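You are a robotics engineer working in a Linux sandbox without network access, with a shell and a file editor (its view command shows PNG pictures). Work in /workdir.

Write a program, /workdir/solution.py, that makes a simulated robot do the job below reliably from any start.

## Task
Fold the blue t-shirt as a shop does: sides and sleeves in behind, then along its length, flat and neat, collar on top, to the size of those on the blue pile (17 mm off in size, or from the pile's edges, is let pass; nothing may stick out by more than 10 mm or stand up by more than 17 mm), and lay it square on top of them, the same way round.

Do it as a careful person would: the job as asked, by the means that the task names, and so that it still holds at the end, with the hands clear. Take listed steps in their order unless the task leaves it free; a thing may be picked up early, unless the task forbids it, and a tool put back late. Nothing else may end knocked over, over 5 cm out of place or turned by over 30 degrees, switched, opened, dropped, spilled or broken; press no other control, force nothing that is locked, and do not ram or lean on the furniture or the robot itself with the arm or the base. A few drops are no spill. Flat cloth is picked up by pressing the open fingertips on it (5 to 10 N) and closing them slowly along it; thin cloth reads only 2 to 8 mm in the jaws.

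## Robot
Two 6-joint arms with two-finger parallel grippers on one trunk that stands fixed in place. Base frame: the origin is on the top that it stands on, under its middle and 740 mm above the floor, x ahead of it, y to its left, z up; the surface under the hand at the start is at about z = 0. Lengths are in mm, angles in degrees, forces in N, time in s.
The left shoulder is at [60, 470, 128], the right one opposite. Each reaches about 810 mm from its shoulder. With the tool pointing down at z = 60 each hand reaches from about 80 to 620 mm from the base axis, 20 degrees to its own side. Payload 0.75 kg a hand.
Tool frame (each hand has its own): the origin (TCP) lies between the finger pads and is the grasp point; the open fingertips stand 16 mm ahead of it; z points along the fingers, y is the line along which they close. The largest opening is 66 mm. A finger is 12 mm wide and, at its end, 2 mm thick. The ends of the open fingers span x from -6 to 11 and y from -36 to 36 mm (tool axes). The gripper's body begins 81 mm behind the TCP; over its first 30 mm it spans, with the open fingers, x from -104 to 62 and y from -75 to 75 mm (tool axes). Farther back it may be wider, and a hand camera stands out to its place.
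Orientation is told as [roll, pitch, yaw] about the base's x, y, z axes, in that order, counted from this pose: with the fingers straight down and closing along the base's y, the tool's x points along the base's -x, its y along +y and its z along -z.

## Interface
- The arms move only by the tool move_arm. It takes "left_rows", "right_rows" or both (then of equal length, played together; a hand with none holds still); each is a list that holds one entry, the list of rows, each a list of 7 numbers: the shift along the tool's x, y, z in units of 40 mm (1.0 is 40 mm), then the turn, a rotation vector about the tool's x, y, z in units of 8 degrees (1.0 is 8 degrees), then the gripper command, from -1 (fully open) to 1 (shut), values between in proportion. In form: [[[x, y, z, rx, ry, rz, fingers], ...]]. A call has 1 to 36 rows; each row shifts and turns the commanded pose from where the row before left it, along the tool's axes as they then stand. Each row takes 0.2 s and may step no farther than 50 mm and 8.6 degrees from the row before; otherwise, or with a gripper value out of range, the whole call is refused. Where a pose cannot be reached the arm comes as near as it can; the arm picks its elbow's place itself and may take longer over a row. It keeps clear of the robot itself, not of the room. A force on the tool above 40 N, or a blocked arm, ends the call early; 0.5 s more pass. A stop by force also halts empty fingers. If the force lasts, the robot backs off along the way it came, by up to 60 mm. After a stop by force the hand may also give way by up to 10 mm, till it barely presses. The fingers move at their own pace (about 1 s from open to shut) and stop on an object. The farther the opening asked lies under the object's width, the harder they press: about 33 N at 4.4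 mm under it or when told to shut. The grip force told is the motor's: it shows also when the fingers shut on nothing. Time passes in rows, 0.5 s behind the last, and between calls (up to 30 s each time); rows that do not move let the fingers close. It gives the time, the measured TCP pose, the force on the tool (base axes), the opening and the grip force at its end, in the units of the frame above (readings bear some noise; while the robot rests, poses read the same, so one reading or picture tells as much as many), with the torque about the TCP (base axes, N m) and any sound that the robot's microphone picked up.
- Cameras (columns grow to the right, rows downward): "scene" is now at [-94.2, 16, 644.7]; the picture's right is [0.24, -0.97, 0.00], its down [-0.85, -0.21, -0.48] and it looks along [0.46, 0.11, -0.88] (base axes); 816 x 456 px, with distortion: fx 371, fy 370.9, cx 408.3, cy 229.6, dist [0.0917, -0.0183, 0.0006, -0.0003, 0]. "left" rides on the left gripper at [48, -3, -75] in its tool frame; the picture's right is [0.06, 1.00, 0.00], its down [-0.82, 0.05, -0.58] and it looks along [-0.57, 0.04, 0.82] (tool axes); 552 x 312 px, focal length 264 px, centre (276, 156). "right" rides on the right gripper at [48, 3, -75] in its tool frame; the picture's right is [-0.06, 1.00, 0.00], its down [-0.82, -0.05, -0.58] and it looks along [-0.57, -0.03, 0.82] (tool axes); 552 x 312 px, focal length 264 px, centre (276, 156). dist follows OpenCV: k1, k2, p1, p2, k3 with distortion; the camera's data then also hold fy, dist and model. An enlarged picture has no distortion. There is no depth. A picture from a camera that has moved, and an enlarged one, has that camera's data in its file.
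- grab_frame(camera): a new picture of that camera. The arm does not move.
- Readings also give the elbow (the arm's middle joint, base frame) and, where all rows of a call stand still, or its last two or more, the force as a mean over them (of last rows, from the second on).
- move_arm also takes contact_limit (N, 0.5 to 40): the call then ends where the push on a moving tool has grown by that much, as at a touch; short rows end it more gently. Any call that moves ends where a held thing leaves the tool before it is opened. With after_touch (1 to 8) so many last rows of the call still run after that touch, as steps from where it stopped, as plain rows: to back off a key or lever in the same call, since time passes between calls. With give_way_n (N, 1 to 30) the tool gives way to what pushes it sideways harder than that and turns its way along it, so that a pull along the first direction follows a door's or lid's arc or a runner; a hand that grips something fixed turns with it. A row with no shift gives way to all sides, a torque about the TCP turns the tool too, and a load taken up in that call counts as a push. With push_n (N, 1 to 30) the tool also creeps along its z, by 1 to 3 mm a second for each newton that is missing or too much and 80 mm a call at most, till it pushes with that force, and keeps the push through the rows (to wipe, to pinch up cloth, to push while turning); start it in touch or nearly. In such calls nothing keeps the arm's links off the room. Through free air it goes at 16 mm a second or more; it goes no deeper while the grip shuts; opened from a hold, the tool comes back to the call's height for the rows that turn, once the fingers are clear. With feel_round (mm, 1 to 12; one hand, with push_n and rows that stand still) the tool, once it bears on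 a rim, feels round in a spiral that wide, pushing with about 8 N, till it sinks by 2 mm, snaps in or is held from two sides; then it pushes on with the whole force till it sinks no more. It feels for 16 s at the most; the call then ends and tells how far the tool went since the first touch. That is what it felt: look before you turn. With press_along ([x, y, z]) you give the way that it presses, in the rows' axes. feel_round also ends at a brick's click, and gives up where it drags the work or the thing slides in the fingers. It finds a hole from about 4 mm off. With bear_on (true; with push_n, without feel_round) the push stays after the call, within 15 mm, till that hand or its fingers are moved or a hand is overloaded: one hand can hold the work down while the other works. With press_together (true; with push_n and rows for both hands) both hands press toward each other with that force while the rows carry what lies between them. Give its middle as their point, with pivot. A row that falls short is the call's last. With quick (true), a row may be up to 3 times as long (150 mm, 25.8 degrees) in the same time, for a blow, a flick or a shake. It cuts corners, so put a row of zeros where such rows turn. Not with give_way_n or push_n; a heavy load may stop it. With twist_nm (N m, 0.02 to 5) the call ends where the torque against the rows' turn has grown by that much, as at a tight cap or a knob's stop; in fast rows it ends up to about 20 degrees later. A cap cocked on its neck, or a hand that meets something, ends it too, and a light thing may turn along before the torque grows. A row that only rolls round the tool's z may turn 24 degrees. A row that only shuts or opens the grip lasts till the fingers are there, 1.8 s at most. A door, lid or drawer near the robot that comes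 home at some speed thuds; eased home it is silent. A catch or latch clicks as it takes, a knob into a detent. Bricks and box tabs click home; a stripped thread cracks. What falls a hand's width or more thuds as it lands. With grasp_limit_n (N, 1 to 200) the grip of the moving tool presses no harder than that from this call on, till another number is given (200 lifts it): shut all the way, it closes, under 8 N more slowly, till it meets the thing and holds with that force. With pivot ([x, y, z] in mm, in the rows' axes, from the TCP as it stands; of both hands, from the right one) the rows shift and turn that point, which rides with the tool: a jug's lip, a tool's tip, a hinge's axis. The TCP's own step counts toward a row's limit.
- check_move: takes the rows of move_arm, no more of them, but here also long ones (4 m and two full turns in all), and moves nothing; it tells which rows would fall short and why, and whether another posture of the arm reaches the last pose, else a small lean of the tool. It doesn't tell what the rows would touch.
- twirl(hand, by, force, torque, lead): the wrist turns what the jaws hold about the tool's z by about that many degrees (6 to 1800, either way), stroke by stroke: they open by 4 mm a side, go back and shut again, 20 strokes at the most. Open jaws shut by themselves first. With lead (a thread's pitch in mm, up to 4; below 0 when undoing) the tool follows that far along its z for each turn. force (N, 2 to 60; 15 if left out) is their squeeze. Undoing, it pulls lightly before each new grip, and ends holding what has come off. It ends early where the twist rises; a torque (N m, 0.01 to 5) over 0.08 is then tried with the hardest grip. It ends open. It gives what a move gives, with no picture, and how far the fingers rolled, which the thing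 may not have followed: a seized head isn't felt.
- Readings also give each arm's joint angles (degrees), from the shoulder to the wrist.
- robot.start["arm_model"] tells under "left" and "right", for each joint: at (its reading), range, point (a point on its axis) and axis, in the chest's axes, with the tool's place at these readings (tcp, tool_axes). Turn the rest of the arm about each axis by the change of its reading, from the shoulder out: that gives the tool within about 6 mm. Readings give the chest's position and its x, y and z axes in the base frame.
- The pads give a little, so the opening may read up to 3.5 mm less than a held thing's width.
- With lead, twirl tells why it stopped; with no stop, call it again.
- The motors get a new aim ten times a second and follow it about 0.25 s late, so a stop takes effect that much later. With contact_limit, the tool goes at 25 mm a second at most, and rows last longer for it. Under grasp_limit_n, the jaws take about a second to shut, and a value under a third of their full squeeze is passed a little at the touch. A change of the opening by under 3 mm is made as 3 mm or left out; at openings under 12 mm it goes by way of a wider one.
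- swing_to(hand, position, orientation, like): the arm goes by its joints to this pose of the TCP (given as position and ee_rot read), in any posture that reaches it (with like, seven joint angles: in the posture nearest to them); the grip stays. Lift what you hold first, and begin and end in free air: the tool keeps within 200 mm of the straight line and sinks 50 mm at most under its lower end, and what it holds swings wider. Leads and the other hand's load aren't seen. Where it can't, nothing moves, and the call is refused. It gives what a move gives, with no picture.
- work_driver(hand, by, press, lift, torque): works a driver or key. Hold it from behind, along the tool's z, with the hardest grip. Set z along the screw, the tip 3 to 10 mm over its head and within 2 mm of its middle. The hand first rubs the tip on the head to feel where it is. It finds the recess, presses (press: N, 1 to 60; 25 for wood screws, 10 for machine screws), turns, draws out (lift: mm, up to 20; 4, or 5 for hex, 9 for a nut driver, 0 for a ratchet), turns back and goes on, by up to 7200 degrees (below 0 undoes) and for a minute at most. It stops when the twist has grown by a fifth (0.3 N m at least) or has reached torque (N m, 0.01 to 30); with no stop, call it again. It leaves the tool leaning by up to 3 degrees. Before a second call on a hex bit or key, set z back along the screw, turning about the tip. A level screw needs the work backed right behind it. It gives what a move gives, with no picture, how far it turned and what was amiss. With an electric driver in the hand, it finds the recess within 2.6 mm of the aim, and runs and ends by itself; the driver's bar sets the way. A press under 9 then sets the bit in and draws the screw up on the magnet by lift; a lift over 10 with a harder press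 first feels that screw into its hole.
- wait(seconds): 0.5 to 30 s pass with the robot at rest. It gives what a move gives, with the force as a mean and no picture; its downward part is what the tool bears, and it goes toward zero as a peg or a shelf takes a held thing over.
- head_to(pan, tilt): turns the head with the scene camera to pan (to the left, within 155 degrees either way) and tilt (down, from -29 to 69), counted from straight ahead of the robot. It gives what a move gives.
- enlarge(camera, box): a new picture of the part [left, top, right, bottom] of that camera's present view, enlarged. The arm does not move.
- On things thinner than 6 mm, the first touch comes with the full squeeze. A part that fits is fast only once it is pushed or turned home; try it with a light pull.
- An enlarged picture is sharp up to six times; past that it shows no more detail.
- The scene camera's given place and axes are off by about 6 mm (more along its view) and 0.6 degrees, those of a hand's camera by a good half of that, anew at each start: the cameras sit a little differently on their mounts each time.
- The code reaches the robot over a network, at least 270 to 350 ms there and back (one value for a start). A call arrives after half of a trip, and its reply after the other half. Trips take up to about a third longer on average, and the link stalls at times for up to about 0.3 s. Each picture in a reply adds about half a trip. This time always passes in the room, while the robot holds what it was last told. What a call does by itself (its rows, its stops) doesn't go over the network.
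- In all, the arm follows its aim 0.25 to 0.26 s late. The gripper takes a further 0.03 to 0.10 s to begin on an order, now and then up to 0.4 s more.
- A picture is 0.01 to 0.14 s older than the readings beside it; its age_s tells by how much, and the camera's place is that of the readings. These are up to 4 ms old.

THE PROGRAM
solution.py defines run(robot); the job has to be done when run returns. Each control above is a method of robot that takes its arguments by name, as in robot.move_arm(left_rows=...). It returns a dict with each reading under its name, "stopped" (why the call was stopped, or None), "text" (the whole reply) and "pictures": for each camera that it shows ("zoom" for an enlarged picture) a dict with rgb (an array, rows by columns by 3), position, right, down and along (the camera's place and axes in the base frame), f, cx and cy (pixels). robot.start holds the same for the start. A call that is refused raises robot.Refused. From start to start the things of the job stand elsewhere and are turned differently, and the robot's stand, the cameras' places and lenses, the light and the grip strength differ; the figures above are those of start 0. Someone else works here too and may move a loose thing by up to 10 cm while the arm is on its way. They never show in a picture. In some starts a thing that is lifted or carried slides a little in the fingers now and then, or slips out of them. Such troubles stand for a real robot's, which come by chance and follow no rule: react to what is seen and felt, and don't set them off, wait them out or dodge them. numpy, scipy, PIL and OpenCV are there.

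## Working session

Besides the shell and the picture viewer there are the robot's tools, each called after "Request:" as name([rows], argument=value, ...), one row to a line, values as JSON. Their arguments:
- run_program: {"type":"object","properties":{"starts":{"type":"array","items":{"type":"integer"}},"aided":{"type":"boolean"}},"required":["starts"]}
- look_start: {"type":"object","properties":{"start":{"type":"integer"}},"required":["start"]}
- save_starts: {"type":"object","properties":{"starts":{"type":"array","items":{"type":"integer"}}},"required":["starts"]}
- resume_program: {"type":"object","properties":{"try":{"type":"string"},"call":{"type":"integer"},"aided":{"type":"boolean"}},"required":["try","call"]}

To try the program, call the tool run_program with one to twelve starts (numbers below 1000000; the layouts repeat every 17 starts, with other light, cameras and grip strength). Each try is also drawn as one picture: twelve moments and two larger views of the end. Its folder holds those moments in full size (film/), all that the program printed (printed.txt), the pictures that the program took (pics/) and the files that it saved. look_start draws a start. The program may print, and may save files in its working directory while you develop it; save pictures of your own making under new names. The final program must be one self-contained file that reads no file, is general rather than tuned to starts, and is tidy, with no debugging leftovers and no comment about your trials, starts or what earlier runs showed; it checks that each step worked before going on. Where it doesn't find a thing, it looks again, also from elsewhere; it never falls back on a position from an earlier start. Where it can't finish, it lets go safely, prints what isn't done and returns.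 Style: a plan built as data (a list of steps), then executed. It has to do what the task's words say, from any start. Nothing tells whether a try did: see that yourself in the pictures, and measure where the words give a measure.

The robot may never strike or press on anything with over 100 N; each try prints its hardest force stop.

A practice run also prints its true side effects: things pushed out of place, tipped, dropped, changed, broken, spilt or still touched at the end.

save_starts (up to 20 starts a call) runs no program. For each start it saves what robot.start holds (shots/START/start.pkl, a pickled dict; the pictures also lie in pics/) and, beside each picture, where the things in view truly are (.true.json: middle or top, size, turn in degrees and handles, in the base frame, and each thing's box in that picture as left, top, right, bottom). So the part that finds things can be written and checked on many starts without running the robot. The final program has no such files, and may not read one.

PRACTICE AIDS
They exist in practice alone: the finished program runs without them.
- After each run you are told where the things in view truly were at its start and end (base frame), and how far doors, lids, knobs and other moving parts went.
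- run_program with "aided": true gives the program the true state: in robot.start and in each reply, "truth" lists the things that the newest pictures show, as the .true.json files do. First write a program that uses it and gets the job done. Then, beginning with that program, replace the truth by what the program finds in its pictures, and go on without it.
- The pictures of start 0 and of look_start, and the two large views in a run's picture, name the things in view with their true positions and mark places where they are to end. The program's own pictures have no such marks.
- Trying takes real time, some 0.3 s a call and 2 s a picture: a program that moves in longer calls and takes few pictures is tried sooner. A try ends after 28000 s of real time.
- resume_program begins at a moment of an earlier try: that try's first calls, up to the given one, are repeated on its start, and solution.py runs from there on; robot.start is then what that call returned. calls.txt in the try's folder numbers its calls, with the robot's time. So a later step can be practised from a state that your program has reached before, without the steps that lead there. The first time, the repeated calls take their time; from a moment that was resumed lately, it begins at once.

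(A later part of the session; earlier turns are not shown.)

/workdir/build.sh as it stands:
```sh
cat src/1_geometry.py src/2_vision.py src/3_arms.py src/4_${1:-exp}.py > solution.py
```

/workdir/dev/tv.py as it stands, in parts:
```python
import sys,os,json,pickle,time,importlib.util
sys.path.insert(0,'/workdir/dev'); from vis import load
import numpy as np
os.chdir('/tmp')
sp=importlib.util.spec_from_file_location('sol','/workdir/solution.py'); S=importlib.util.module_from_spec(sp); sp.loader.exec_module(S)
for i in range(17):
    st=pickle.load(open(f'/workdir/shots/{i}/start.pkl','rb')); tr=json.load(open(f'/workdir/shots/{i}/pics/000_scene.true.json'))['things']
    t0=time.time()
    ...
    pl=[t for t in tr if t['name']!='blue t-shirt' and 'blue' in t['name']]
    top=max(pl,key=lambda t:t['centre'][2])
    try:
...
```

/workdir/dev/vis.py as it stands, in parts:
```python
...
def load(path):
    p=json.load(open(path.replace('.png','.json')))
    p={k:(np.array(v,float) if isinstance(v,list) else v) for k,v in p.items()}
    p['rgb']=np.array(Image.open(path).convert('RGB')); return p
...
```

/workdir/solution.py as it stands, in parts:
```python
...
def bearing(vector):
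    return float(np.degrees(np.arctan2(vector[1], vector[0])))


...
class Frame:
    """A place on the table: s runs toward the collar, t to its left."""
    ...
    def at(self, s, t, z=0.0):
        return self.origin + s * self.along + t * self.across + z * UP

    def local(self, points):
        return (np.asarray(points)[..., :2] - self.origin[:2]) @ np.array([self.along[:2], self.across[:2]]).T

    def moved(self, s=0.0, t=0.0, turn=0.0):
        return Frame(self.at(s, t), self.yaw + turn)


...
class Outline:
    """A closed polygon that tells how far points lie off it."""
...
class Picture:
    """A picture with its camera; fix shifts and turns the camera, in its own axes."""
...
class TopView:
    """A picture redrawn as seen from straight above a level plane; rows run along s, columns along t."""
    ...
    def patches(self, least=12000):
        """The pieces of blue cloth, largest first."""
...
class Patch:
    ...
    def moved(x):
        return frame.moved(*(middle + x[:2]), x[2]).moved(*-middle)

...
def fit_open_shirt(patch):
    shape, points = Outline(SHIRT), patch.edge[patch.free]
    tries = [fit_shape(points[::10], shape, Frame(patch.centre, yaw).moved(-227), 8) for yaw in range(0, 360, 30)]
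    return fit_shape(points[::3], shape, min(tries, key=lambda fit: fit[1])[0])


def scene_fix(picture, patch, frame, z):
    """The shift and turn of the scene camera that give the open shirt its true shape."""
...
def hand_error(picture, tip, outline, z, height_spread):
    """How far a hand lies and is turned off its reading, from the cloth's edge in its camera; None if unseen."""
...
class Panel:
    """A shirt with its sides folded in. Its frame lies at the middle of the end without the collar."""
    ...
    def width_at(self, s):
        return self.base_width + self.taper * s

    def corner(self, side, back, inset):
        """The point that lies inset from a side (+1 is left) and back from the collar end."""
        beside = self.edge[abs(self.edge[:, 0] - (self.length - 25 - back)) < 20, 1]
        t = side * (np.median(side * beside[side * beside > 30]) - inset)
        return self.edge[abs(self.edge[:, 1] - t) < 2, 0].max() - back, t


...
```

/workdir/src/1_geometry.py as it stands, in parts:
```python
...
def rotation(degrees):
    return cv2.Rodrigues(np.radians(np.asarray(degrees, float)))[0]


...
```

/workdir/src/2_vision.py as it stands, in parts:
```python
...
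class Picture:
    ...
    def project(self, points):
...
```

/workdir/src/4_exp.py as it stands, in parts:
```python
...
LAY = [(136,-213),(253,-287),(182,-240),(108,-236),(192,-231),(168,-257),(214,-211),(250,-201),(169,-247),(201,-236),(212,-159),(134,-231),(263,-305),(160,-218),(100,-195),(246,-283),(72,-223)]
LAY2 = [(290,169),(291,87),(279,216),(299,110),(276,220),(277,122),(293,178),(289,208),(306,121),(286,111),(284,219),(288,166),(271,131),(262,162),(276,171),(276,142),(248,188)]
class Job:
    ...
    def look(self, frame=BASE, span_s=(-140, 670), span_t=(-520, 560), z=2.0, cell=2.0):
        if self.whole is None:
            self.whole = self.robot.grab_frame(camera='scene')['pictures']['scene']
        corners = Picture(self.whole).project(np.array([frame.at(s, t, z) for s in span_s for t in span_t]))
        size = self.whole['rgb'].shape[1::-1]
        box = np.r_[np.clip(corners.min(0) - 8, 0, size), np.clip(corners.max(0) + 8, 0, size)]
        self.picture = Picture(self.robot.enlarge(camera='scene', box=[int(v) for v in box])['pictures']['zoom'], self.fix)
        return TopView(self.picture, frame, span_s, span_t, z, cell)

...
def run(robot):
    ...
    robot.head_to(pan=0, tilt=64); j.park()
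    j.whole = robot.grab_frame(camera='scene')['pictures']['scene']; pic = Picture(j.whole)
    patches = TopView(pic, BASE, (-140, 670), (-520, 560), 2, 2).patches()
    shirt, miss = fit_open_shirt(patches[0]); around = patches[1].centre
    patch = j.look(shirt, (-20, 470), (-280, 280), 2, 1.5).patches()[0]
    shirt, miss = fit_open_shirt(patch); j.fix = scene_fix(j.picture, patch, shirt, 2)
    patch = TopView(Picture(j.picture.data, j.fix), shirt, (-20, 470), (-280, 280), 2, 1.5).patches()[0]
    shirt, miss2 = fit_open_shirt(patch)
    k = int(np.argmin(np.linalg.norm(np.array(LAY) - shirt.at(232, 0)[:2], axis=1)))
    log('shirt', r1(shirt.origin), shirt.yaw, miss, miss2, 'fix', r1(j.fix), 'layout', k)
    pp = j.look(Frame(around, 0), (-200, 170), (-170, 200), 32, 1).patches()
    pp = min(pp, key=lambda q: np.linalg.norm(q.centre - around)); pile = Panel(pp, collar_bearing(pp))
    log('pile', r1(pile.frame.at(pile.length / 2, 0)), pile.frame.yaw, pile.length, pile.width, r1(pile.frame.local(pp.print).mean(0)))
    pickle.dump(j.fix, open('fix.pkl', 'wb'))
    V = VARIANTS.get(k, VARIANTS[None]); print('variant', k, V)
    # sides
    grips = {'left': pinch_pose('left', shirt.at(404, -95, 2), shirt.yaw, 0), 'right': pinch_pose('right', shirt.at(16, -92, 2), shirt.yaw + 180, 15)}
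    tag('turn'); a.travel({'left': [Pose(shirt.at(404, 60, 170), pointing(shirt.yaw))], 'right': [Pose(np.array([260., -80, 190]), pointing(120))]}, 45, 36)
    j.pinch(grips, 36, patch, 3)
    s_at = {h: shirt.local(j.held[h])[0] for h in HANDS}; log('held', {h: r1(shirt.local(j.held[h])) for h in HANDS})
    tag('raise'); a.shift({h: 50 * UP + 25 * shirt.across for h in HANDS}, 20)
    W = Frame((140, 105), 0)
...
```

```bash
cd /workdir && cat shots/14/pics/000_scene.true.json; echo; sed -i "s/top=max(pl,key=lambda t:t\['centre'\]\[2\])/top=max(pl,key=lambda t:t['centre'][2]) if pl else dict(centre=[0,0,0],yaw=0)/" dev/tv.py; python3 dev/tv.py | tail -3; cat runs/005_start0/printed.txt | head -60; cat runs/005_start0/pics/006_left.json
```

```text
{"time_s": 0.0, "things": [{"name": "blue t-shirt", "centre": [276.0, 171.0, 2.0], "corners": [[275.0, 448.0, 3.0], [-4.0, 226.0, 2.0], [134.0, -77.0, 2.0], [485.0, -11.0, 3.0]], "top_z": 8.0, "own_corners": [[-4.0, 226.0, 2.0], [134.0, -77.0, 2.0], [485.0, -11.0, 3.0], [275.0, 448.0, 3.0]], "lies_open": 1.0, "neck": [460.0, 255.0, 2.0], "box": [272, 138, 495, 334]}]}
14 2 [-5. -2.] 0.6 1.2 cb 0 yaw -0.4 true 90 c [  86. -186.] L 218 W 179 0.3
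15 2 [12.  7.] 0.6 1.7 cb 28 yaw 26.1 true 27.0 c [14.  7.] L 222 W 185 0.2
16 2 [8. 4.] 0.1 3.5 cb -74 yaw -59.6 true 18.0 c [39.  4.] L 190 W 133 0.1
tilt 0 30 [87.31522043 48.61559259  0.        ] [476.46686298  95.78548865   0.        ]
[2] over n=26 {} real=5.8 cmd={'left': ([476.5, 95.8, 50.0], [0.0, -0.0, 6.9], 36.0), 'right': ([87.3, 48.6, 50.0], [-0.0, -30.0, -173.1], 36.0)} t=7.4 stop=None
   left tip=[477.3, 97.2, 49.0] r=[0.5, 0.1, 6.8] F=[-8.0, 7.3, 0.2] T=[0.02, 0.21, -0.02] w=36.0 gf=0.0 q=[41.9, 47.7, 0.0, 46.3, -0.2, 86.4, 48.7]
   right tip=[90.8, 44.8, 42.8] r=[1.6, -29.2, -173.9] F=[-2.4, -10.3, -0.3] T=[-0.03, -0.11, -0.01] w=36.0 gf=0.0 q=[75.8, 45.5, 0.0, 57.0, 26.6, 90.1, -113.7]
[3] hover n=2 {} real=2.2 cmd={'left': ([476.5, 95.8, 20.0], [0.0, -0.0, 6.9], 36.0), 'right': ([87.3, 48.6, 20.0], [-0.0, -30.0, -173.1], 36.0)} t=8.6 stop=None
   left tip=[479.2, 95.2, 23.4] r=[0.0, -0.4, 6.9] F=[3.1, -2.0, 3.8] T=[0.09, 0.23, -0.01] w=36.0 gf=0.0 q=[41.9, 48.7, 0.0, 49.5, -0.2, 81.6, 48.8]
   right tip=[91.4, 46.7, 16.7] r=[0.8, -29.1, -173.4] F=[1.1, 2.0, 3.8] T=[-0.22, -0.05, 0.14] w=36.0 gf=0.0 q=[75.8, 47.1, 0.0, 59.0, 26.7, 86.3, -115.8]
[4] press n=3 {} real=7.4 cmd={'left': ([474.5, 96.2, -8.0], [0.0, -0.0, 6.9], 36.0), 'right': ([84.5, 50.0, -8.0], [-0.0, -30.0, -173.1], 36.0)} t=10.0 stop=None
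   left tip=[480.6, 93.9, 4.6] r=[-0.7, -1.0, 6.8] F=[7.6, -6.7, 16.2] T=[0.03, 0.35, -0.07] w=35.4 gf=0.0 q=[41.9, 49.0, 0.0, 52.4, -0.2, 77.4, 48.7]
   right tip=[90.6, 51.5, 3.6] r=[-1.0, -29.4, -172.5] F=[2.2, 0.1, 16.8] T=[-0.17, 0.01, 0.16] w=35.4 gf=0.1 q=[75.6, 48.1, 0.0, 59.8, 27.6, 83.6, -117.6]
[7] close n=6 {} real=77.2 cmd={'left': ([474.5, 96.2, -9.2], [0.0, -0.0, 6.9], 0.0), 'right': ([84.5, 50.0, -9.2], [-0.0, -30.0, -173.1], 0.0)} t=19.4 stop=None
   left tip=[477.6, 90.4, 3.6] r=[-0.9, -1.2, 6.7] F=[-7.1, 5.0, 11.7] T=[0.06, -0.11, -0.03] w=2.1 gf=32.7 q=[42.4, 49.0, 0.0, 52.7, -0.3, 76.9, 49.1]
   right tip=[88.9, 54.4, 3.7] r=[-1.5, -29.7, -172.7] F=[-0.5, -2.2, 18.3] T=[-0.09, -0.11, 0.09] w=3.9 gf=9.8 q=[75.7, 48.4, 0.0, 59.5, 28.2, 83.3, -117.4]
[10] raise n=4 {} real=16.6 cmd={'left': ([473.5, 120.6, 50.0], [0.0, -0.0, 6.9], 0.0), 'right': ([88.3, 73.9, 50.0], [-0.0, -30.0, -173.1], 0.0)} t=21.9 stop=None
   left tip=[475.1, 119.7, 35.6] r=[1.1, 0.6, 7.1] F=[15.3, -12.7, -1.5] T=[-0.15, -0.24, 0.0] w=2.1 gf=32.9 q=[40.3, 44.2, 0.0, 55.4, -0.2, 81.6, 47.3]
   right tip=[94.9, 70.7, 42.2] r=[1.3, -29.4, -173.8] F=[-4.5, -17.3, -0.3] T=[0.16, -0.12, -0.05] w=3.6 gf=8.7 q=[75.9, 53.1, 0.0, 42.8, 27.1, 95.8, -110.6]
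   resync left [  1.6  -0.9 -10.4]
   resync right [ 6.7 -3.2 -3.8]
[11] hang n=15 {} real=30.1 cmd={'right': ([156.0, -10.0, 365.0], [-24.0, -31.8, -179.6], 0.0), 'left': ([544.0, -10.0, 365.0], [-57.8, -38.7, 22.0], 0.0)} t=25.8 stop=None
   right tip=[160.1, -3.6, 355.8] r=[-22.2, -31.4, 179.1] F=[7.4, 16.5, 10.0] T=[0.12, -0.12, -0.16] w=3.3 gf=8.5 q=[62.1, 22.7, 0.0, 38.6, 38.7, 106.1, -95.4]
   left tip=[545.7, -9.4, 371.8] r=[-56.2, -39.0, 21.2] F=[-4.2, 3.9, -2.7] T=[0.25, 0.07, 0.04] w=1.8 gf=32.3 q=[44.1, 32.5, 0.0, 34.8, 2.3, 48.4, 43.4]
[13] lay1 n=10 {} real=21.7 cmd={'right': ([156.0, 215.0, 175.0], [-43.1, -24.3, 177.5], 0.0), 'left': ([544.0, 215.0, 175.0], [-2.5, -5.0, 0.1], 0.0)} t=29.1 stop=None
   right tip=[158.2, 213.6, 169.1] r=[-41.4, -23.7, 177.1] F=[-3.5, -13.7, -1.4] T=[-0.15, 0.14, 0.11] w=3.3 gf=8.0 q=[73.8, 47.6, 0.0, 36.5, 30.9, 60.0, -101.1]
   left tip=[546.0, 215.3, 186.7] r=[-2.2, -5.5, 0.3] F=[-6.0, 2.1, -1.5] T=[-0.07, -0.19, -0.02] w=1.8 gf=33.2 q=[27.9, 39.8, 0.0, 34.5, -0.6, 99.8, 27.9]
[15] lay2 n=5 {} real=15.5 cmd={'right': ([156.0, 122.0, 92.0], [-14.3, -25.7, 179.4], 0.0), 'left': ([544.0, 122.0, 92.0], [-5.0, -7.5, 0.3], 0.0)} t=31.6 stop=None
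   right tip=[159.1, 121.0, 88.7] r=[-13.1, -25.0, 178.8] F=[-6.4, -19.4, -3.3] T=[0.29, 0.01, -0.13] w=3.3 gf=7.7 q=[70.9, 51.4, 0.0, 36.5, 27.5, 86.7, -105.3]
   left tip=[541.8, 121.4, 103.2] r=[-4.4, -7.4, 0.0] F=[-13.7, 9.2, -1.8] T=[0.03, -0.02, -0.02] w=1.8 gf=32.8 q=[36.2, 48.7, 0.0, 34.5, -0.8, 88.3, 35.8]
[17] lay3 n=7 {} real=19.6 cmd={'right': ([156.0, 27.0, 8.0], [0.0, -30.0, 180.0], 0.0), 'left': ([544.0, 27.0, 8.0], [-10.3, -17.4, 1.6], 0.0)} t=34.6 stop=None
   right tip=[157.5, 27.5, 5.7] r=[0.9, -29.7, 179.6] F=[5.5, 14.5, 5.1] T=[-0.14, 0.17, 0.07] w=3.3 gf=7.2 q=[67.8, 46.1, 0.0, 63.4, 27.1, 84.1, -118.3]
   left tip=[542.2, 28.2, 16.1] r=[-9.6, -16.6, 1.0] F=[-13.7, 14.0, -0.6] T=[0.04, 0.15, 0.01] w=1.8 gf=32.6 q=[44.1, 57.9, 0.0, 35.5, -5.0, 68.2, 44.7]
[21] open n=3 {} real=13.9 cmd={'left': ([544.0, 27.0, 9.0], [-10.3, -17.4, 1.6], 24.0), 'right': ([156.0, 27.0, 9.0], [0.0, -30.0, 180.0], 24.0)} t=37.8 stop=None
   left tip=[544.4, 28.0, 16.5] r=[-9.7, -17.1, 1.4] F=[6.2, -5.2, 2.0] T=[0.11, 0.29, 0.02] w=24.0 gf=0.1 q=[44.1, 58.2, 0.0, 34.8, -5.5, 68.2, 45.1]
   right tip=[159.2, 25.2, 5.7] r=[1.1, -29.8, 179.5] F=[1.4, 5.8, 2.1] T=[0.22, -0.1, -0.13] w=24.0 gf=0.1 q=[67.5, 45.9, 0.0, 63.7, 27.1, 84.3, -118.4]
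[22] up n=2 {} real=7.9 cmd={'left': ([544.0, 27.0, 69.0], [-13.0, -19.9, 2.1], 24.0), 'right': ([156.0, 27.0, 69.0], [0.0, -30.0, 180.0], 24.0)} t=39.0 stop=None
   left tip=[544.7, 29.8, 57.0] r=[-11.0, -18.4, 1.4] F=[5.7, -4.7, -4.1] T=[-0.27, -0.1, -0.03] w=24.0 gf=0.1 q=[43.8, 54.2, 0.0, 35.2, -5.2, 69.8, 44.2]
   right tip=[158.3, 21.0, 51.8] r=[3.0, -30.2, 178.5] F=[-0.2, 1.5, -5.7] T=[0.18, -0.06, -0.07] w=24.3 gf=0.0 q=[67.5, 43.1, 0.0, 60.0, 26.7, 91.5, -114.6]
[23] away n=13 {} real=3.7 cmd={'left': ([380.0, 430.0, 200.0], [0.0, -0.0, -90.0], 24.0), 'right': ([330.0, -330.0, 200.0], [0.0, 0.0, 90.0], 24.0)} t=42.6 stop=None
   left tip=[383.7, 428.4, 207.6] r=[-0.2, -0.2, -89.6] F=[7.9, -1.3, 1.3] T=[-0.09, -0.27, 0.05] w=24.0 gf=0.0 q=[7.2, -6.1, 0.0, 97.9, 0.1, 88.4, -82.5]
   right tip=[328.7, -330.8, 197.4] r=[1.1, 0.9, 90.6] F=[0.4, 1.6, -5.2] T=[0.23, -0.18, -0.01] w=24.3 gf=0.0 q=[27.6, -9.6, 0.0, 103.6, -0.3, 87.4, -63.0]
[26] over n=9 {} real=2.9 cmd={'left': ([352.0, 188.0, 65.0], [0.0, -25.0, -90.0], 40.0), 'right': ([352.0, 31.0, 65.0], [0.0, -25.0, 90.0], 40.0)} t=46.3 stop=None
   left tip=[354.3, 188.2, 78.7] r=[0.3, -24.8, -90.3] F=[1.4, 0.2, 4.0] T=[0.18, 0.14, -0.13] w=39.9 gf=0.0 q=[33.1, 5.6, 0.0, 113.6, 27.2, 49.9, -72.9]
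   right tip=[349.6, 28.5, 64.6] r=[-0.4, -23.8, 90.4] F=[-6.8, -10.0, -0.5] T=[0.03, -0.16, 0.0] w=40.2 gf=0.0 q=[55.0, 33.4, 0.0, 72.8, 16.1, 55.0, -42.5]
[27] hover n=2 {} real=2.3 cmd={'left': ([352.0, 188.0, 25.0], [0.0, -25.0, -90.0], 40.0), 'right': ([352.0, 31.0, 25.0], [0.0, -25.0, 90.0], 40.0)} t=47.6 stop=None
   left tip=[353.6, 188.2, 38.8] r=[0.3, -24.9, -90.4] F=[1.4, -0.8, 3.7] T=[0.12, 0.15, -0.12] w=39.9 gf=0.1 q=[33.1, 9.7, 0.0, 117.0, 30.8, 43.3, -78.1]
   right tip=[351.4, 32.0, 29.8] r=[-0.6, -24.3, 90.5] F=[0.6, 1.8, 4.0] T=[-0.24, 0.08, 0.09] w=40.2 gf=0.1 q=[54.9, 36.2, 0.0, 75.1, 17.7, 49.7, -44.7]
[28] press n=3 {} real=7.6 cmd={'left': ([350.9, 187.9, -3.0], [0.0, -25.0, -90.0], 40.0), 'right': ([352.4, 30.3, -3.0], [0.0, -25.0, 90.0], 40.0)} t=49.1 stop=None
   left tip=[353.1, 187.9, 11.6] r=[0.3, -25.0, -90.4] F=[0.8, -1.3, 3.4] T=[0.12, 0.19, -0.17] w=39.9 gf=0.0 q=[33.1, 13.0, 0.0, 118.8, 34.0, 39.0, -82.2]
   right tip=[354.5, 31.8, 8.1] r=[-0.9, -25.0, 90.5] F=[-0.4, -0.3, 9.2] T=[-0.31, 0.11, 0.06] w=40.2 gf=0.0 q=[54.6, 37.9, 0.0, 76.7, 19.1, 46.0, -46.8]
[29] press n=1 {} real=7.6 cmd={'left': ([350.9, 187.9, -10.0], [0.0, -25.0, -90.0], 40.0), 'right': ([352.4, 30.3, -5.0], [0.0, -25.0, 90.0], 40.0)} t=50.1 stop=None
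   left tip=[354.0, 188.3, 10.8] r=[0.3, -25.4, -90.2] F=[-3.2, 5.6, 20.8] T=[0.4, 0.78, -0.37] w=40.8 gf=3.0 q=[32.8, 13.1, 0.0, 118.9, 34.9, 38.8, -83.2]
   right tip=[354.9, 32.4, 8.0] r=[-0.9, -25.2, 90.6] F=[-0.2, 1.1, 10.5] T=[-0.34, 0.12, 0.1] w=40.2 gf=0.1 q=[54.6, 37.9, 0.0, 76.7, 19.3, 45.7, -47.0]
[32] close n=6 {} real=12.3 cmd={'left': ([350.9, 187.9, -11.2], [0.0, -25.0, -90.0], 0.0), 'right': ([352.4, 30.3, -6.2], [0.0, -25.0, 90.0], 0.0)} t=52.8 stop=stopped in row 3 (left hand): the force on the tool passed its limit at 40 N (the readings are from after the stop); the commanded pose is now the measured one
   left tip=[349.0, 187.4, 11.1] r=[-0.3, -25.4, -90.3] F=[-1.4, 0.2, 0.8] T=[0.06, -0.02, -0.04] w=22.2 gf=0.0 q=[33.2, 12.8, 0.0, 119.3, 35.1, 39.2, -83.2]
   right tip=[357.0, 33.2, 8.6] r=[-1.2, -25.7, 90.5] F=[-0.4, 0.0, 2.1] T=[-0.06, -0.08, 0.03] w=14.4 gf=0.9 q=[54.4, 37.9, 0.0, 76.8, 19.6, 45.1, -47.3]
[35] raise n=4 {} real=15.8 cmd={'left': ([352.0, 188.0, 55.0], [0.0, -25.0, -90.0], 0.0), 'right': ([352.0, 31.0, 55.0], [0.0, -25.0, 90.0], 0.0)} t=55.5 stop=None
   left tip=[347.3, 189.7, 66.8] r=[-1.4, -24.8, -89.8] F=[-1.1, -0.6, -6.9] T=[-0.11, -0.16, 0.14] w=0.0 gf=24.4 q=[33.0, 6.5, 0.0, 115.1, 28.6, 49.3, -74.3]
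   right tip=[353.9, 29.6, 53.8] r=[-0.3, -24.6, 90.1] F=[2.3, 1.4, -6.5] T=[0.23, -0.09, -0.08] w=6.6 gf=6.9 q=[54.5, 34.3, 0.0, 73.6, 17.4, 52.9, -43.8]
   resync left [-4.7  1.7 15.8]
   resync right [ 1.9 -1.4  2.8]
[36] hang n=10 {} real=26.3 cmd={'right': ([450.0, 31.0, 250.0], [-10.1, -37.7, 91.3], 0.0), 'left': ([450.0, 188.0, 250.0], [-0.0, -25.0, -90.0], 0.0)} t=58.5 stop=None
{"position": [432.2, 86.1, 93.7], "right": [-0.1768, 0.9841, -0.0158], "down": [0.7933, 0.152, 0.5894], "along": [0.5825, 0.0918, -0.8076], "f": 264.4, "cx": 276.0, "cy": 156.0, "age_s": 0.043}
```

```bash
cd /workdir && grep -l push_n runs/*/solution.py; grep -n "push_n" runs/002_start0/solution.py runs/003_start0/solution.py | head; cat runs/002_start0/printed.txt | cut -c1-260 | head -70
```

```text
runs/002_start0/solution.py
runs/002_start0/solution.py:52:    r=b.go(left=(None,None,None),n=8,push_n=7,tag='push'); print(r['text'])
runs/002_start0/solution.py:54:    r=b.go(left=(None,None,1),n=10,push_n=7,tag='close'); print(r['text'])
[{'name': 'blue t-shirt', 'centre': [290.0, 169.0, 2.0], 'corners': [[374.0, 433.0, 3.0], [40.0, 306.0, 2.0], [80.0, -24.0, 2.0], [434.0, -68.0, 3.0]], 'top_z': 9.0, 'own_corners': [[40.0, 306.0, 2.0], [80.0, -24.0, 2.0], [434.0, -68.0, 3.0], [374.0, 433.0, 3.
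time_s: 1.3
left_position: [316.0, 381.1, 308.8]
left_ee_rot: [0.2, 0.7, -0.1]
left_contact_force: [-2.5, 0.9, -3.3]
left_wrist_torque: [0.0, -0.2, 0.04]
left_gripper_width: 66.0
left_gripper_force: 0.0
left_joint angles: [19.1, -14.4, 0.0, 89.9, 0.1, 105.2, 19.0]
left_elbow: [44.1, 474.8, 433.1]
right_position: [395.5, -469.3, 203.3]
right_ee_rot: [0.1, 0.8, -0.1]
right_contact_force: [1.1, -0.2, 2.0]
right_wrist_torque: [-0.09, 0.1, -0.01]
right_gripper_width: 66.0
right_gripper_force: 0.2
right_joint angles: [0.0, -3.8, 0.0, 99.2, 0.1, 85.4, 0.1]
right_elbow: [100.0, -469.9, 431.1]
chest position: [-0.1, -0.1, 127.9]
chest axes: [[1.0, 0.0, 0.0], [0.0, 1.0, 0.0], [0.0, 0.0, 1.0]]
head pan, tilt: [4.9, 62.0]
still n=1 {} real=1.2 cmd=[('left', [316.0, 381.3, 308.8]), ('right', [395.6, -469.7, 203.4])] t=3.0 stop=None pics=[]
   left p=[316.0, 381.1, 308.9] r=[0.2, 0.7, -0.1] F=[-1.5, 0.5, -1.7] w=66.0 gf=0.1 q=[19.1, -14.4, 0.0, 89.9, 0.1, 105.3, 19.0]
   right p=[395.5, -469.3, 203.3] r=[0.1, 0.8, -0.1] F=[1.3, -0.1, 0.9] w=66.0 gf=0.2 q=[0.0, -3.8, 0.0, 99.2, 0.1, 85.4, 0.1]
still n=1 {} real=0.9 cmd=[('left', [316.0, 381.3, 308.8]), ('right', [395.6, -469.7, 203.4])] t=4.0 stop=None pics=[]
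   left p=[316.0, 381.1, 308.9] r=[0.2, 0.7, -0.1] F=[-1.9, -0.1, -1.7] w=66.0 gf=0.0 q=[19.1, -14.4, 0.0, 89.9, 0.1, 105.3, 19.0]
   right p=[395.5, -469.3, 203.3] r=[0.1, 0.8, -0.1] F=[1.5, -0.3, 0.0] w=66.0 gf=0.1 q=[0.0, -3.8, 0.0, 99.2, 0.1, 85.4, 0.1]
time_s: 4.0
left_position: [316.0, 381.1, 308.9]
left_ee_rot: [0.2, 0.7, -0.1]
left_contact_force: [-1.9, -0.1, -1.7]
left_mean force: [-1.78, 0.01, -1.7]
left_wrist_torque: [0.02, -0.19, 0.03]
left_gripper_width: 66.0
left_gripper_force: 0.0
left_joint angles: [19.1, -14.4, 0.0, 89.9, 0.1, 105.3, 19.0]
left_elbow: [44.1, 474.8, 433.1]
right_position: [395.5, -469.3, 203.3]
right_ee_rot: [0.1, 0.8, -0.1]
right_contact_force: [1.5, -0.3, 0.0]
right_mean force: [1.14, 0.18, 0.76]
right_wrist_torque: [-0.11, 0.08, 0.02]
right_gripper_width: 66.0
right_gripper_force: 0.1
right_joint angles: [0.0, -3.8, 0.0, 99.2, 0.1, 85.4, 0.1]
right_elbow: [100.0, -469.9, 431.1]
left joints allow a turn about the tool's z of: [190.0, -150.0]
right joints allow a turn about the tool's z of: [170.0, -170.0]
chest position: [-0.1, -0.1, 127.9]
chest axes: [[1.0, 0.0, 0.0], [0.0, 1.0, 0.0], [0.0, 0.0, 1.0]]
head pan, tilt: [4.9, 62.0]
above n=11 {} real=2.8 cmd=[('left', [464.7, 285.5, 60.0])] t=7.2 stop=None pics=[]
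   left p=[461.5, 288.7, 60.2] r=[0.6, 0.5, 6.8] F=[-9.6, 5.1, 0.6] w=66.0 gf=0.0 q=[24.4, 22.4, 0.0, 91.8, -0.3, 66.6, 31.3]
near n=4 {} real=1.6 cmd=[('left', [464.7, 285.5, 25.0])] t=9.2 stop=None pics=[]
   left p=[466.6, 285.5, 29.9] r=[0.0, -0.3, 6.9] F=[2.1, -1.2, 4.8] w=66.0 gf=0.2 q=[24.5, 25.4, 0.0, 93.2, -0.1, 61.2, 31.4]
push n=8 {'push_n': 7} real=16.0 cmd=[('left', [464.7, 285.5, 25.0])] t=11.7 stop=None pics=[]
   left p=[468.3, 284.9, 21.1] r=[-0.3, -0.7, 6.5] F=[-1.0, 1.3, 11.2] w=65.7 gf=0.0 q=[24.4, 26.2, 0.0, 93.8, -0.1, 59.2, 30.9]
time_s: 11.7
left_position: [468.3, 284.9, 21.1]
left_ee_rot: [-0.3, -0.7, 6.5]
left_contact_force: [-1.0, 1.3, 11.2]
left_mean force: [0.71, -0.36, 8.75]
left_wrist_torque: [-0.26, 0.04, -0.18]
left_gripper_width: 65.7
left_gripper_force: 0.0
left_joint angles: [24.4, 26.2, 0.0, 93.8, -0.1, 59.2, 30.9]
left_elbow: [229.0, 393.1, 371.0]
right_position: [395.4, -469.3, 203.1]
right_ee_rot: [0.1, 0.8, -0.1]
right_contact_force: [0.4, 1.2, 1.2]
```

```bash
cd /workdir && cat > dev/tv2.py <<'E'
import sys,os,json,pickle,time,importlib.util,re
sys.path.insert(0,'/workdir/dev'); from vis import load
import numpy as np
os.chdir('/tmp')
sp=importlib.util.spec_from_file_location('sol','/workdir/solution.py'); S=importlib.util.module_from_spec(sp); sp.loader.exec_module(S)
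for i in (0,1,5,8,11,13):
    d=f'/workdir/runs/005_start{i}/'
    tr=json.load(open(f'/workdir/shots/{i}/pics/000_scene.true.json'))['things']
    pic=S.Picture(load(d+'pics/000_scene.png'))
    p=S.TopView(pic,S.BASE,(-140,670),(-520,560),2,2).patches()[0]
    fr,miss=S.fit_open_shirt(p)
    fix=S.scene_fix(pic,p,fr,2)
    p=S.TopView(S.Picture(pic.data,fix),S.BASE,(-140,670),(-520,560),2,2).patches()[0]
    fr2,miss2=S.fit_open_shirt(p)
    sh=[t for t in tr if t['name']=='blue t-shirt'][0]
    oc=np.array(sh['own_corners'])[:,:2]; hem=(oc[0]+oc[1])/2
    print(i,'fix',np.round(fix,1),round(miss,1),round(miss2,1),np.round(fr2.origin[:2]-hem))
    L=open(d+'printed.txt').read().split('\n'); k=[n for n,l in enumerate(L) if ' press ' in l][0]
    for h,f,l in (('left','006_left',L[k+1]),('right','007_right',L[k+2])):
        try: hp=S.Picture(load(d+f'pics/{f}.png'))
        except Exception as e: print('nofile',sorted(os.listdir(d+'pics'))[6:12]); continue
        tip=np.array(eval(re.search(r'tip=(\[.*?\])',l).group(1)))
        t0=time.time(); e=S.hand_error(hp,tip,S.Outline(p.corners),1.5,5)
        print('   ',h,None if e is None else np.round(e,1),tip,round(time.time()-t0,2))
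    z=S.Picture(load(d+'pics/'+sorted(f for f in os.listdir(d+'pics') if f.endswith('zoom.png'))[0]),fix)
    try:
        v=S.TopView(z,S.Frame((140,105),0),(-40,490),(-190,190),4,1); P=S.Panel(v.patches()[0],0)
        print('   strip',P.frame.origin.round(),round(P.frame.yaw,1),round(P.length),round(P.base_width),round(P.width_at(P.length)),round(P.sticks_out),round(P.skew*180),[np.round(P.corner(s,28,15)) for s in (1,-1)])
    except Exception as e: print(repr(e))
E
python3 dev/tv2.py
```

```text
0 fix [ 1.4 -7.7  5.  -0.5 -0.1 -0. ] 2.3 1.2 [7. 0.]
    left [ 4.5  7.4  3.7  4.3  1.2 -6.5] [480.6  93.9   4.6] 0.01
    right [ 16.4 -23.4  -1.7  -1.6   1.3   3.1] [90.6 51.5  3.6] 0.01
   strip [143.  90.   0.] 2.1 443 166 164 23 -11 [array([415.,  66.]), array([394., -67.])]
1 fix [-2.7 -6.5 -1.9 -0.5  0.2 -0. ] 1.3 1.2 [4. 9.]
    left [-1.2 -6.7 -1.6 -1.3  1.   1.5] [484.4  17.3   6.6] 0.01
    right [ 5.5  1.6 -2.6 -0.3  0.4  1.3] [ 95.8 -36.    4.8] 0.01
   strip [143. 121.   0.] -1.0 441 178 163 3 -5 [array([410.,  63.]), array([399., -67.])]
5 fix [ 1.9 -4.3  8.1 -0.3 -0.  -0.1] 2.7 1.3 [ 2. -4.]
    left [  0.6 -17.9   1.8  -2.8   0.6   2.8] [474.7  76.7   0.7] 0.01
    right [16.  -6.9 -4.7 -0.2 -1.5  3.5] [ 98.8 -22.8   9.5] 0.01
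   strip [142. 115.   0.] -1.7 437 175 173 7 -7 [array([403.,  70.]), array([402., -71.])]
8 fix [-0.6 -2.1 -2.5 -0.1  0.  -0. ] 1.3 1.2 [-9. 11.]
    left [-11.3   8.4   1.2  -3.9   1.8   3.6] [488.8  27.    2.3] 0.01
    right [-7.5  3.4  1.4 -1.5  0.3 -0.8] [92.9 27.2  5.5] 0.01
   strip [137. 200.   0.] -60.1 312 160 192 11 -60 [array([281.,  39.]), array([248., -51.])]
11 fix [ -8.9  -2.4 -11.3  -0.2   0.4   0.2] 2.9 1.3 [-7.  4.]
    left [-3.7  2.  -2.   0.  -0.1  0.8] [488.8 125.2   2.3] 0.01
    right [11.2  1.1 -6.  -5.  -1.3  1. ] [112.9  16.6   9.8] 0.01
   strip [136. 100.   0.] 2.0 442 164 157 24 1 [array([413.,  64.]), array([396., -66.])]
13 fix [-0.4 -3.8 -6.  -0.3 -0.   0.1] 1.7 1.3 [-4.  6.]
nofile ['007_left.json', '007_left.png', '008_right.json', '008_right.png', '011_left.json', '011_left.png']
nofile ['007_left.json', '007_left.png', '008_right.json', '008_right.png', '011_left.json', '011_left.png']
   strip [133. 120.   0.] -2.0 442 174 172 4 -12 [array([414.,  71.]), array([399., -66.])]
```

```bash
cd /workdir && cat >> dev/tv2.py <<'E'
import cv2
from PIL import Image
ims=[]
for i in (0,5,11):
    d=f'/workdir/runs/005_start{i}/'
    pic=S.Picture(load(d+'pics/000_scene.png'))
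    p=S.TopView(pic,S.BASE,(-140,670),(-520,560),2,2).patches()[0]
    fr,miss=S.fit_open_shirt(p); fix=S.scene_fix(pic,p,fr,2)
    p=S.TopView(S.Picture(pic.data,fix),S.BASE,(-140,670),(-520,560),2,2).patches()[0]
    L=open(d+'printed.txt').read().split('\n'); k=[n for n,l in enumerate(L) if ' press ' in l][0]
    row=[]
    for h,f,l in (('left','006_left',L[k+1]),('right','007_right',L[k+2])):
        hp=S.Picture(load(d+f'pics/{f}.png')); tip=np.array(eval(re.search(r'tip=(\[.*?\])',l).group(1)))
        O=S.Outline(p.corners); e=S.hand_error(hp,tip,O,1.5,5); im=hp.rgb.copy()
        P=np.c_[O.points,np.full(len(O.points),1.5)]
        for u in hp.project(P): 
            if abs(u).max()<2000: cv2.circle(im,tuple(int(v) for v in u),1,(255,0,0),-1)
        R=S.rotation(e[3:]); Q=(P-tip-e[:3])@R+tip
        for u in hp.project(Q):
            if abs(u).max()<2000: cv2.circle(im,tuple(int(v) for v in u),1,(0,255,0),-1)
        row.append(im)
    ims.append(np.hstack(row))
Image.fromarray(np.vstack(ims)).save('/tmp/t.png')
E
python3 dev/tv2.py >/dev/null; sed -n 70,140p runs/002_start0/printed.txt | cut -c1-260 | grep -v "^left_\|^right_\|^chest\|^head"
```

```text
left joints allow a turn about the tool's z of: [200.0, -140.0]
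close n=10 {'push_n': 7} real=49.4 cmd=[('left', [464.7, 285.5, 25.0])] t=17.9 stop=None pics=[]
   left p=[468.3, 281.9, 18.7] r=[-0.5, -0.9, 6.9] F=[0.7, -1.3, 11.4] w=1.2 gf=32.9 q=[24.8, 26.5, 0.0, 93.9, 0.0, 58.6, 31.6]
time_s: 17.9
left joints allow a turn about the tool's z of: [200.0, -140.0]
lift n=5 {} real=12.8 cmd=[('left', [464.7, 285.5, 125.0])] t=20.8 stop=None pics=[]
   left p=[462.0, 287.4, 96.4] r=[1.0, 1.3, 7.1] F=[-0.4, 0.0, -6.6] w=1.2 gf=32.8 q=[24.5, 20.7, 0.0, 87.0, -0.2, 74.0, 31.6]
lift n=13 {} real=21.3 cmd=[('left', [314.7, 285.5, 325.0])] t=25.2 stop=None pics=[]
   left p=[315.0, 283.8, 302.1] r=[1.0, 0.7, 6.9] F=[0.6, 0.7, -6.0] w=1.2 gf=32.6 q=[36.3, -6.0, 0.0, 82.6, -0.2, 104.6, 43.0]
lift n=10 {} real=10.8 cmd=[('left', [314.7, 285.5, 525.0])] t=28.0 stop=None pics=[]
   left p=[312.5, 284.9, 400.2] r=[0.3, -0.1, 7.0] F=[-7.3, 5.5, -11.6] w=1.2 gf=33.0 q=[36.4, 1.9, 0.0, 52.7, -0.3, 125.6, 43.2]
```

View /tmp/t.png

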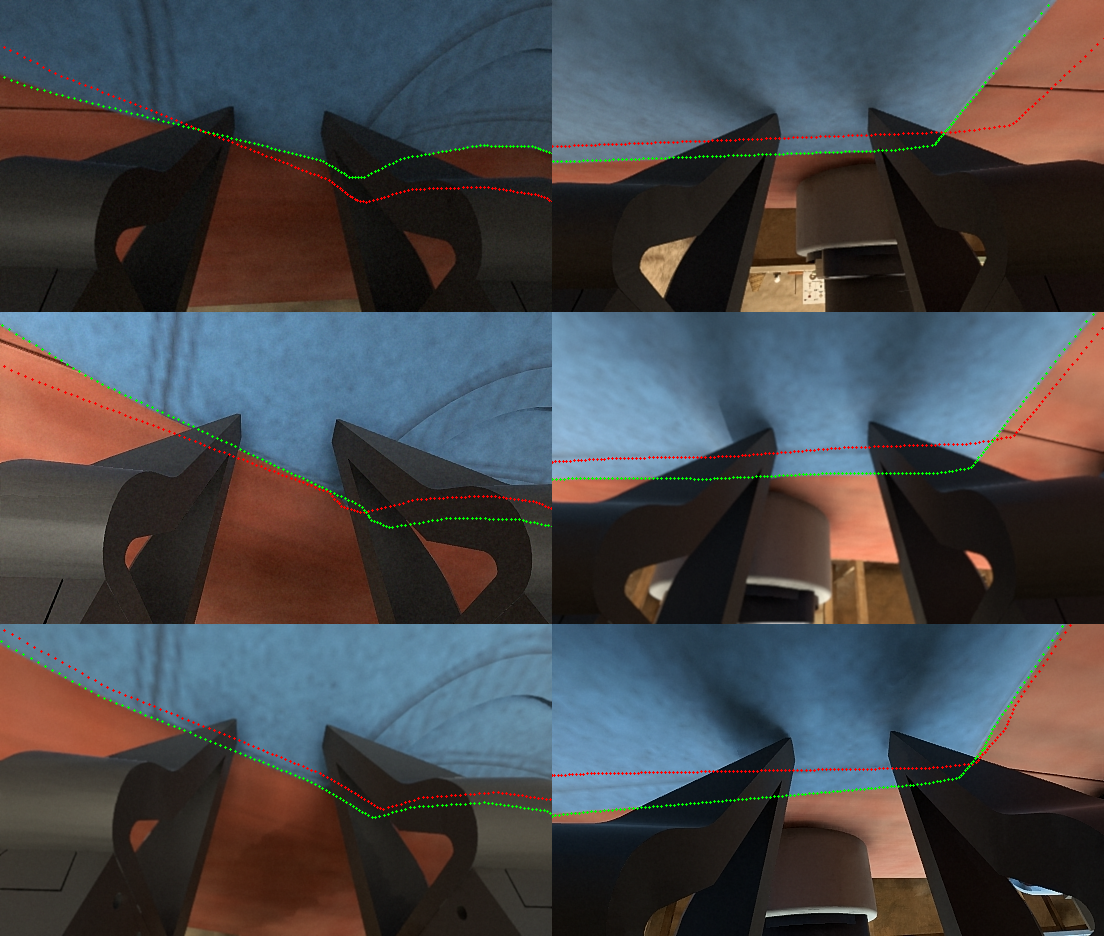

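```bash
cd /workdir && cat > dev/dry.py <<'E'
"""kinematic dry run of solution.py with painted pictures: rows are checked and followed exactly"""
import sys,os,pickle,json,numpy as np,importlib.util,cv2,traceback
os.chdir('/tmp')
sp=importlib.util.spec_from_file_location('sol','/workdir/solution.py'); S=importlib.util.module_from_spec(sp); sp.loader.exec_module(S)
from scipy.spatial.transform import Rotation as Rot
R0=np.diag([-1.,1,-1]); SH={'left':np.array([60,470,128.]),'right':np.array([60,-470,128.])}
PILE=[(136,-213,18),(253,-287,-2),(182,-240,7),(108,-236,-4),(192,-231,1),(168,-257,-24),(214,-211,-16),(250,-201,8),(169,-247,-2),(201,-236,-23),(212,-159,14),(134,-231,-8),(263,-305,-24),(160,-218,18),(90,-190,0),(246,-283,27),(72,-223,18)]
def ik(h,C,R):
    w=C-R[:,2]*199.7-SH[h]; r=np.hypot(w[0],w[1]); d=np.hypot(r,w[2]); a1=np.degrees(np.arctan2(w[1],w[0])); dd=min(d,605.8)
    up=np.degrees(np.arctan2(r,w[2])-np.arccos((305.9**2+dd*dd-9e4)/(2*305.9*dd))); bend=180-np.degrees(np.arccos((305.9**2+9e4-dd*dd)/(2*305.9*300)))
    F=Rot.from_euler('ZY',[a1,up+bend],degrees=True).as_matrix(); a5,a6,a7=Rot.from_matrix(F.T@R).as_euler('ZYZ',degrees=True)
    return np.array([a1,up-11.3,bend+11.3,a5,a6,a7,d])
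def rect(L,W): return np.array([(0,W/2),(L-12,W/2),(L,50),(L-12,0),(L,-50),(L-12,-W/2),(0,-W/2)])
class Robot:
    class Refused(Exception): pass
    def __init__(s,i):
        s.start=pickle.load(open(f'/workdir/shots/{i}/start.pkl','rb')); tr=json.load(open(f'/workdir/shots/{i}/pics/000_scene.true.json'))['things']
        sh=[t for t in tr if t['name']=='blue t-shirt'][0]; oc=np.array(sh['own_corners'])[:,:2]; hem=(oc[0]+oc[1])/2
        s.shirt=(S.Frame(hem,S.bearing(np.array(sh['neck'][:2])-hem)),S.SHIRT,277); s.pile=(S.Frame(PILE[i][:2],PILE[i][2]).moved(-112),rect(224,181),60)
        s.C={h:np.array(s.start[h+'_position']) for h in SH}; s.R={h:Rot.from_euler('xyz',s.start[h+'_ee_rot'],degrees=True).as_matrix()@R0 for h in SH}; s.w={h:66 for h in SH}; s.t=0; s.q={}; s.stage=0
        s.cam=dict(position=[-94.,16,645],right=[0,-1,0],down=[-np.sin(np.radians(64)),0,-np.cos(np.radians(64))],along=[np.cos(np.radians(64)),0,-np.sin(np.radians(64))],f=371.,cx=408.,cy=228.)
    def paint(s,cam,size):
        u,v=np.meshgrid(np.arange(size[0]),np.arange(size[1])); d=((u-cam['cx'])/cam['f'])[...,None]*np.array(cam['right'])+((v-cam['cy'])/cam['f'])[...,None]*np.array(cam['down'])+np.array(cam['along'])
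        im=np.zeros((size[1],size[0],3),np.uint8); im[:]=(150,75,55)
        for (fr,poly,pc),z in ((s.pile,32),(s.shirt,[2,4,10,55][min(s.stage,3)])):
            tex=np.zeros((700,700),np.uint8); cv2.fillPoly(tex,[np.int32(poly+(100,350))],1); cv2.circle(tex,(100+pc+10,350),30,2,-1); cv2.rectangle(tex,(100+pc+30,340),(100+pc+70,360),2,-1); cv2.rectangle(tex,(100+pc-58,290),(100+pc-44,410),2,-1)
            p=np.array(cam['position']); P=p+d*((z-p[2])/np.minimum(d[...,2:],-1e-3)); m=cv2.remap(tex,(fr.local(P)+(100,350)).astype('f4'),None,cv2.INTER_NEAREST)
            im[m==1]=(55,95,130); im[m==2]=(215,205,170)
        return dict(cam,rgb=im)
    def grab_frame(s,camera):
        r=s.reply()
        if camera=='scene': r['pictures']={'scene':s.paint(s.cam,(816,456))}; return r
        R=s.R[camera]; cam=dict(position=s.C[camera]+R@[48,0,-75],right=R@[0,1,0],down=R@[-.82,0,-.572],along=R@[-.572,0,.82],f=264.,cx=276.,cy=156.)
        r['pictures']={camera:s.paint(cam,(552,312))}; return r
    def enlarge(s,camera,box):
        k=min(816/(box[2]-box[0]),453/(box[3]-box[1])); r=s.reply()
        cam=dict(s.cam,f=371*k,cx=408+(408-(box[0]+box[2])/2)*k,cy=226+(228-(box[1]+box[3])/2)*k); r['pictures']={'zoom':s.paint(cam,(816,453))}; return r
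    def reply(s):
        r=dict(s.start); r['text']=''; r['time_s']=round(s.t,1); r['stopped']=None
        for h in SH:
            r[h+'_position']=s.C[h].round(1).tolist(); r[h+'_ee_rot']=Rot.from_matrix(s.R[h]@R0).as_euler('xyz',degrees=True).round(1).tolist(); r[h+'_gripper_width']=max(s.w[h],[3.5,6,9,9][min(s.stage,3)])
            r[h+'_contact_force']=[0,0,14 if (s.C[h]+16*s.R[h][:,2])[2]<6 else 3]; r[h+'_joint angles']=ik(h,s.C[h],s.R[h]).round().tolist()
        return r
    def move_arm(s,**kw):
        was=s.w['left']
        for h in SH:
            for n,row in enumerate(kw.get(h+'_rows',[[]])[0]):
                assert np.linalg.norm(row[:3])*40<=50.01 and np.linalg.norm(row[3:6])*8<=8.6,(h,row)
                s.C[h]=s.C[h]+s.R[h]@row[:3]*40; s.R[h]=s.R[h]@Rot.from_rotvec(np.array(row[3:6])*8,degrees=True).as_matrix(); s.w[h]=33*(1-row[6])
                q=ik(h,s.C[h],s.R[h])
                if q[6]>604 or q[1]>70 or q[4]>125 or q[4]<8 or abs(q[5])>173 or (h in s.q and abs(q-s.q[h])[3:6].max()>40): print('   DRY WARN',getattr(S,'TAG',''),h,n,s.C[h].round(),q.round())
                s.q[h]=q
        if was<1 and s.w['left']>1:
            s.stage+=1; L,R=s.C['left'],s.C['right']
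            if s.stage==1: s.shirt=(S.Frame(R,S.bearing(L-R)).moved(-16,87),rect(443,183),277)
            else: s.shirt=(S.Frame((L+R)/2,S.bearing(L-R)-90).moved(-185),rect(231,183),62)
        s.t+=.85+.2*max(len(kw.get(h+'_rows',[[]])[0]) for h in SH); return s.reply()
    def __getattr__(s,n): return lambda **kw: s.reply()
for i in sys.argv[1:]:
    print('=====',i)
    try: S.run(Robot(int(i)))
    except Exception: traceback.print_exc(limit=-3)
E
python3 - <<'E'
s=open('/workdir/src/4_exp.py').read()
s=s.replace("""    k = int(np.argmin(np.linalg.norm(np.array(LAY) - shirt.at(232, 0)[:2], axis=1)))
""","").replace(", 'layout', k)",")").replace("""    pickle.dump(j.fix""","""    k = int(np.argmin(np.linalg.norm(np.array(LAY2) - shirt.at(232, 0)[:2], axis=1) + np.linalg.norm(np.array(LAY) - pile.frame.at(pile.length / 2, 0)[:2], axis=1)))
    pickle.dump(j.fix""")
open('/workdir/src/4_exp.py','w').write(s)
E
sh build.sh exp; python3 dev/dry.py 1 2 4 6 7 8 9 10 2>&1 | cut -c1-170 | awk '/DRY/{c++; if(c>6) next} /=====/{c=0} {print}'
```

```text
===== 1
variant 1 {'y': 10, 'peel': (520, 405, 500), 'sway': 0}
strip: o=[144.6, 103.0] yaw=0.4 L=443 w0=183 w1=183 out=1 skew=-1 print=[271.4, 0.5]
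packet: o=[283.9, 96.1] yaw=-0.5 L=231 w0=183 w1=183 out=1 skew=-1 print=[56.1, 0.5]
time 88.9 real 2
===== 2
variant 2 {'y': 10, 'peel': (520, 405, 500), 'sway': 25}
strip: o=[145.9, 102.1] yaw=1.1 L=443 w0=183 w1=183 out=1 skew=-0 print=[271.4, 0.3]
packet: o=[278.0, 95.6] yaw=-0.1 L=231 w0=183 w1=184 out=1 skew=-0 print=[56.8, 0.4]
time 89.1 real 5
===== 4
variant 4 {'y': 10, 'peel': (580, 320, 470), 'sway': 0}
strip: o=[145.3, 102.1] yaw=1.1 L=444 w0=183 w1=183 out=1 skew=-0 print=[272.0, 0.8]
packet: o=[254.0, 95.2] yaw=0.1 L=231 w0=184 w1=183 out=1 skew=0 print=[56.6, 0.7]
time 89.9 real 7
===== 6
variant 6 {'y': 10, 'peel': (580, 320, 470), 'sway': 25}
strip: o=[146.4, 104.6] yaw=0.6 L=444 w0=183 w1=183 out=1 skew=0 print=[271.8, 0.2]
packet: o=[248.0, 92.9] yaw=0.5 L=231 w0=184 w1=183 out=1 skew=2 print=[56.5, 0.9]
time 89.2 real 9
===== 7
variant 7 {'y': 20, 'peel': (580, 320, 470), 'sway': 25}
strip: o=[144.6, 102.5] yaw=1.0 L=444 w0=184 w1=183 out=1 skew=0 print=[271.5, 0.2]
packet: o=[247.9, 94.1] yaw=0.4 L=231 w0=183 w1=184 out=1 skew=0 print=[56.3, 0.9]
time 89.6 real 11
===== 8
variant 8 {'y': 20, 'peel': (595, 270, 430), 'sway': 25}
strip: o=[145.8, 103.4] yaw=0.7 L=445 w0=183 w1=183 out=1 skew=-0 print=[271.5, 0.5]
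packet: o=[207.0, 94.3] yaw=0.1 L=232 w0=183 w1=183 out=1 skew=0 print=[56.7, 0.4]
time 89.5 real 13
===== 9
variant 9 {'y': 20, 'peel': (595, 270, 430), 'sway': 0}
strip: o=[143.5, 102.8] yaw=0.8 L=444 w0=183 w1=183 out=1 skew=1 print=[271.6, 0.4]
packet: o=[214.0, 94.4] yaw=0.4 L=231 w0=183 w1=183 out=1 skew=1 print=[56.8, 0.5]
time 90.4 real 15
===== 10
variant 10 {'y': 20, 'peel': (595, 270, 430), 'sway': 25}
strip: o=[144.7, 102.5] yaw=0.9 L=444 w0=184 w1=183 out=1 skew=-0 print=[271.4, 0.4]
packet: o=[208.0, 94.0] yaw=0.2 L=232 w0=184 w1=183 out=1 skew=1 print=[57.4, 0.8]
time 90.2 real 17
```

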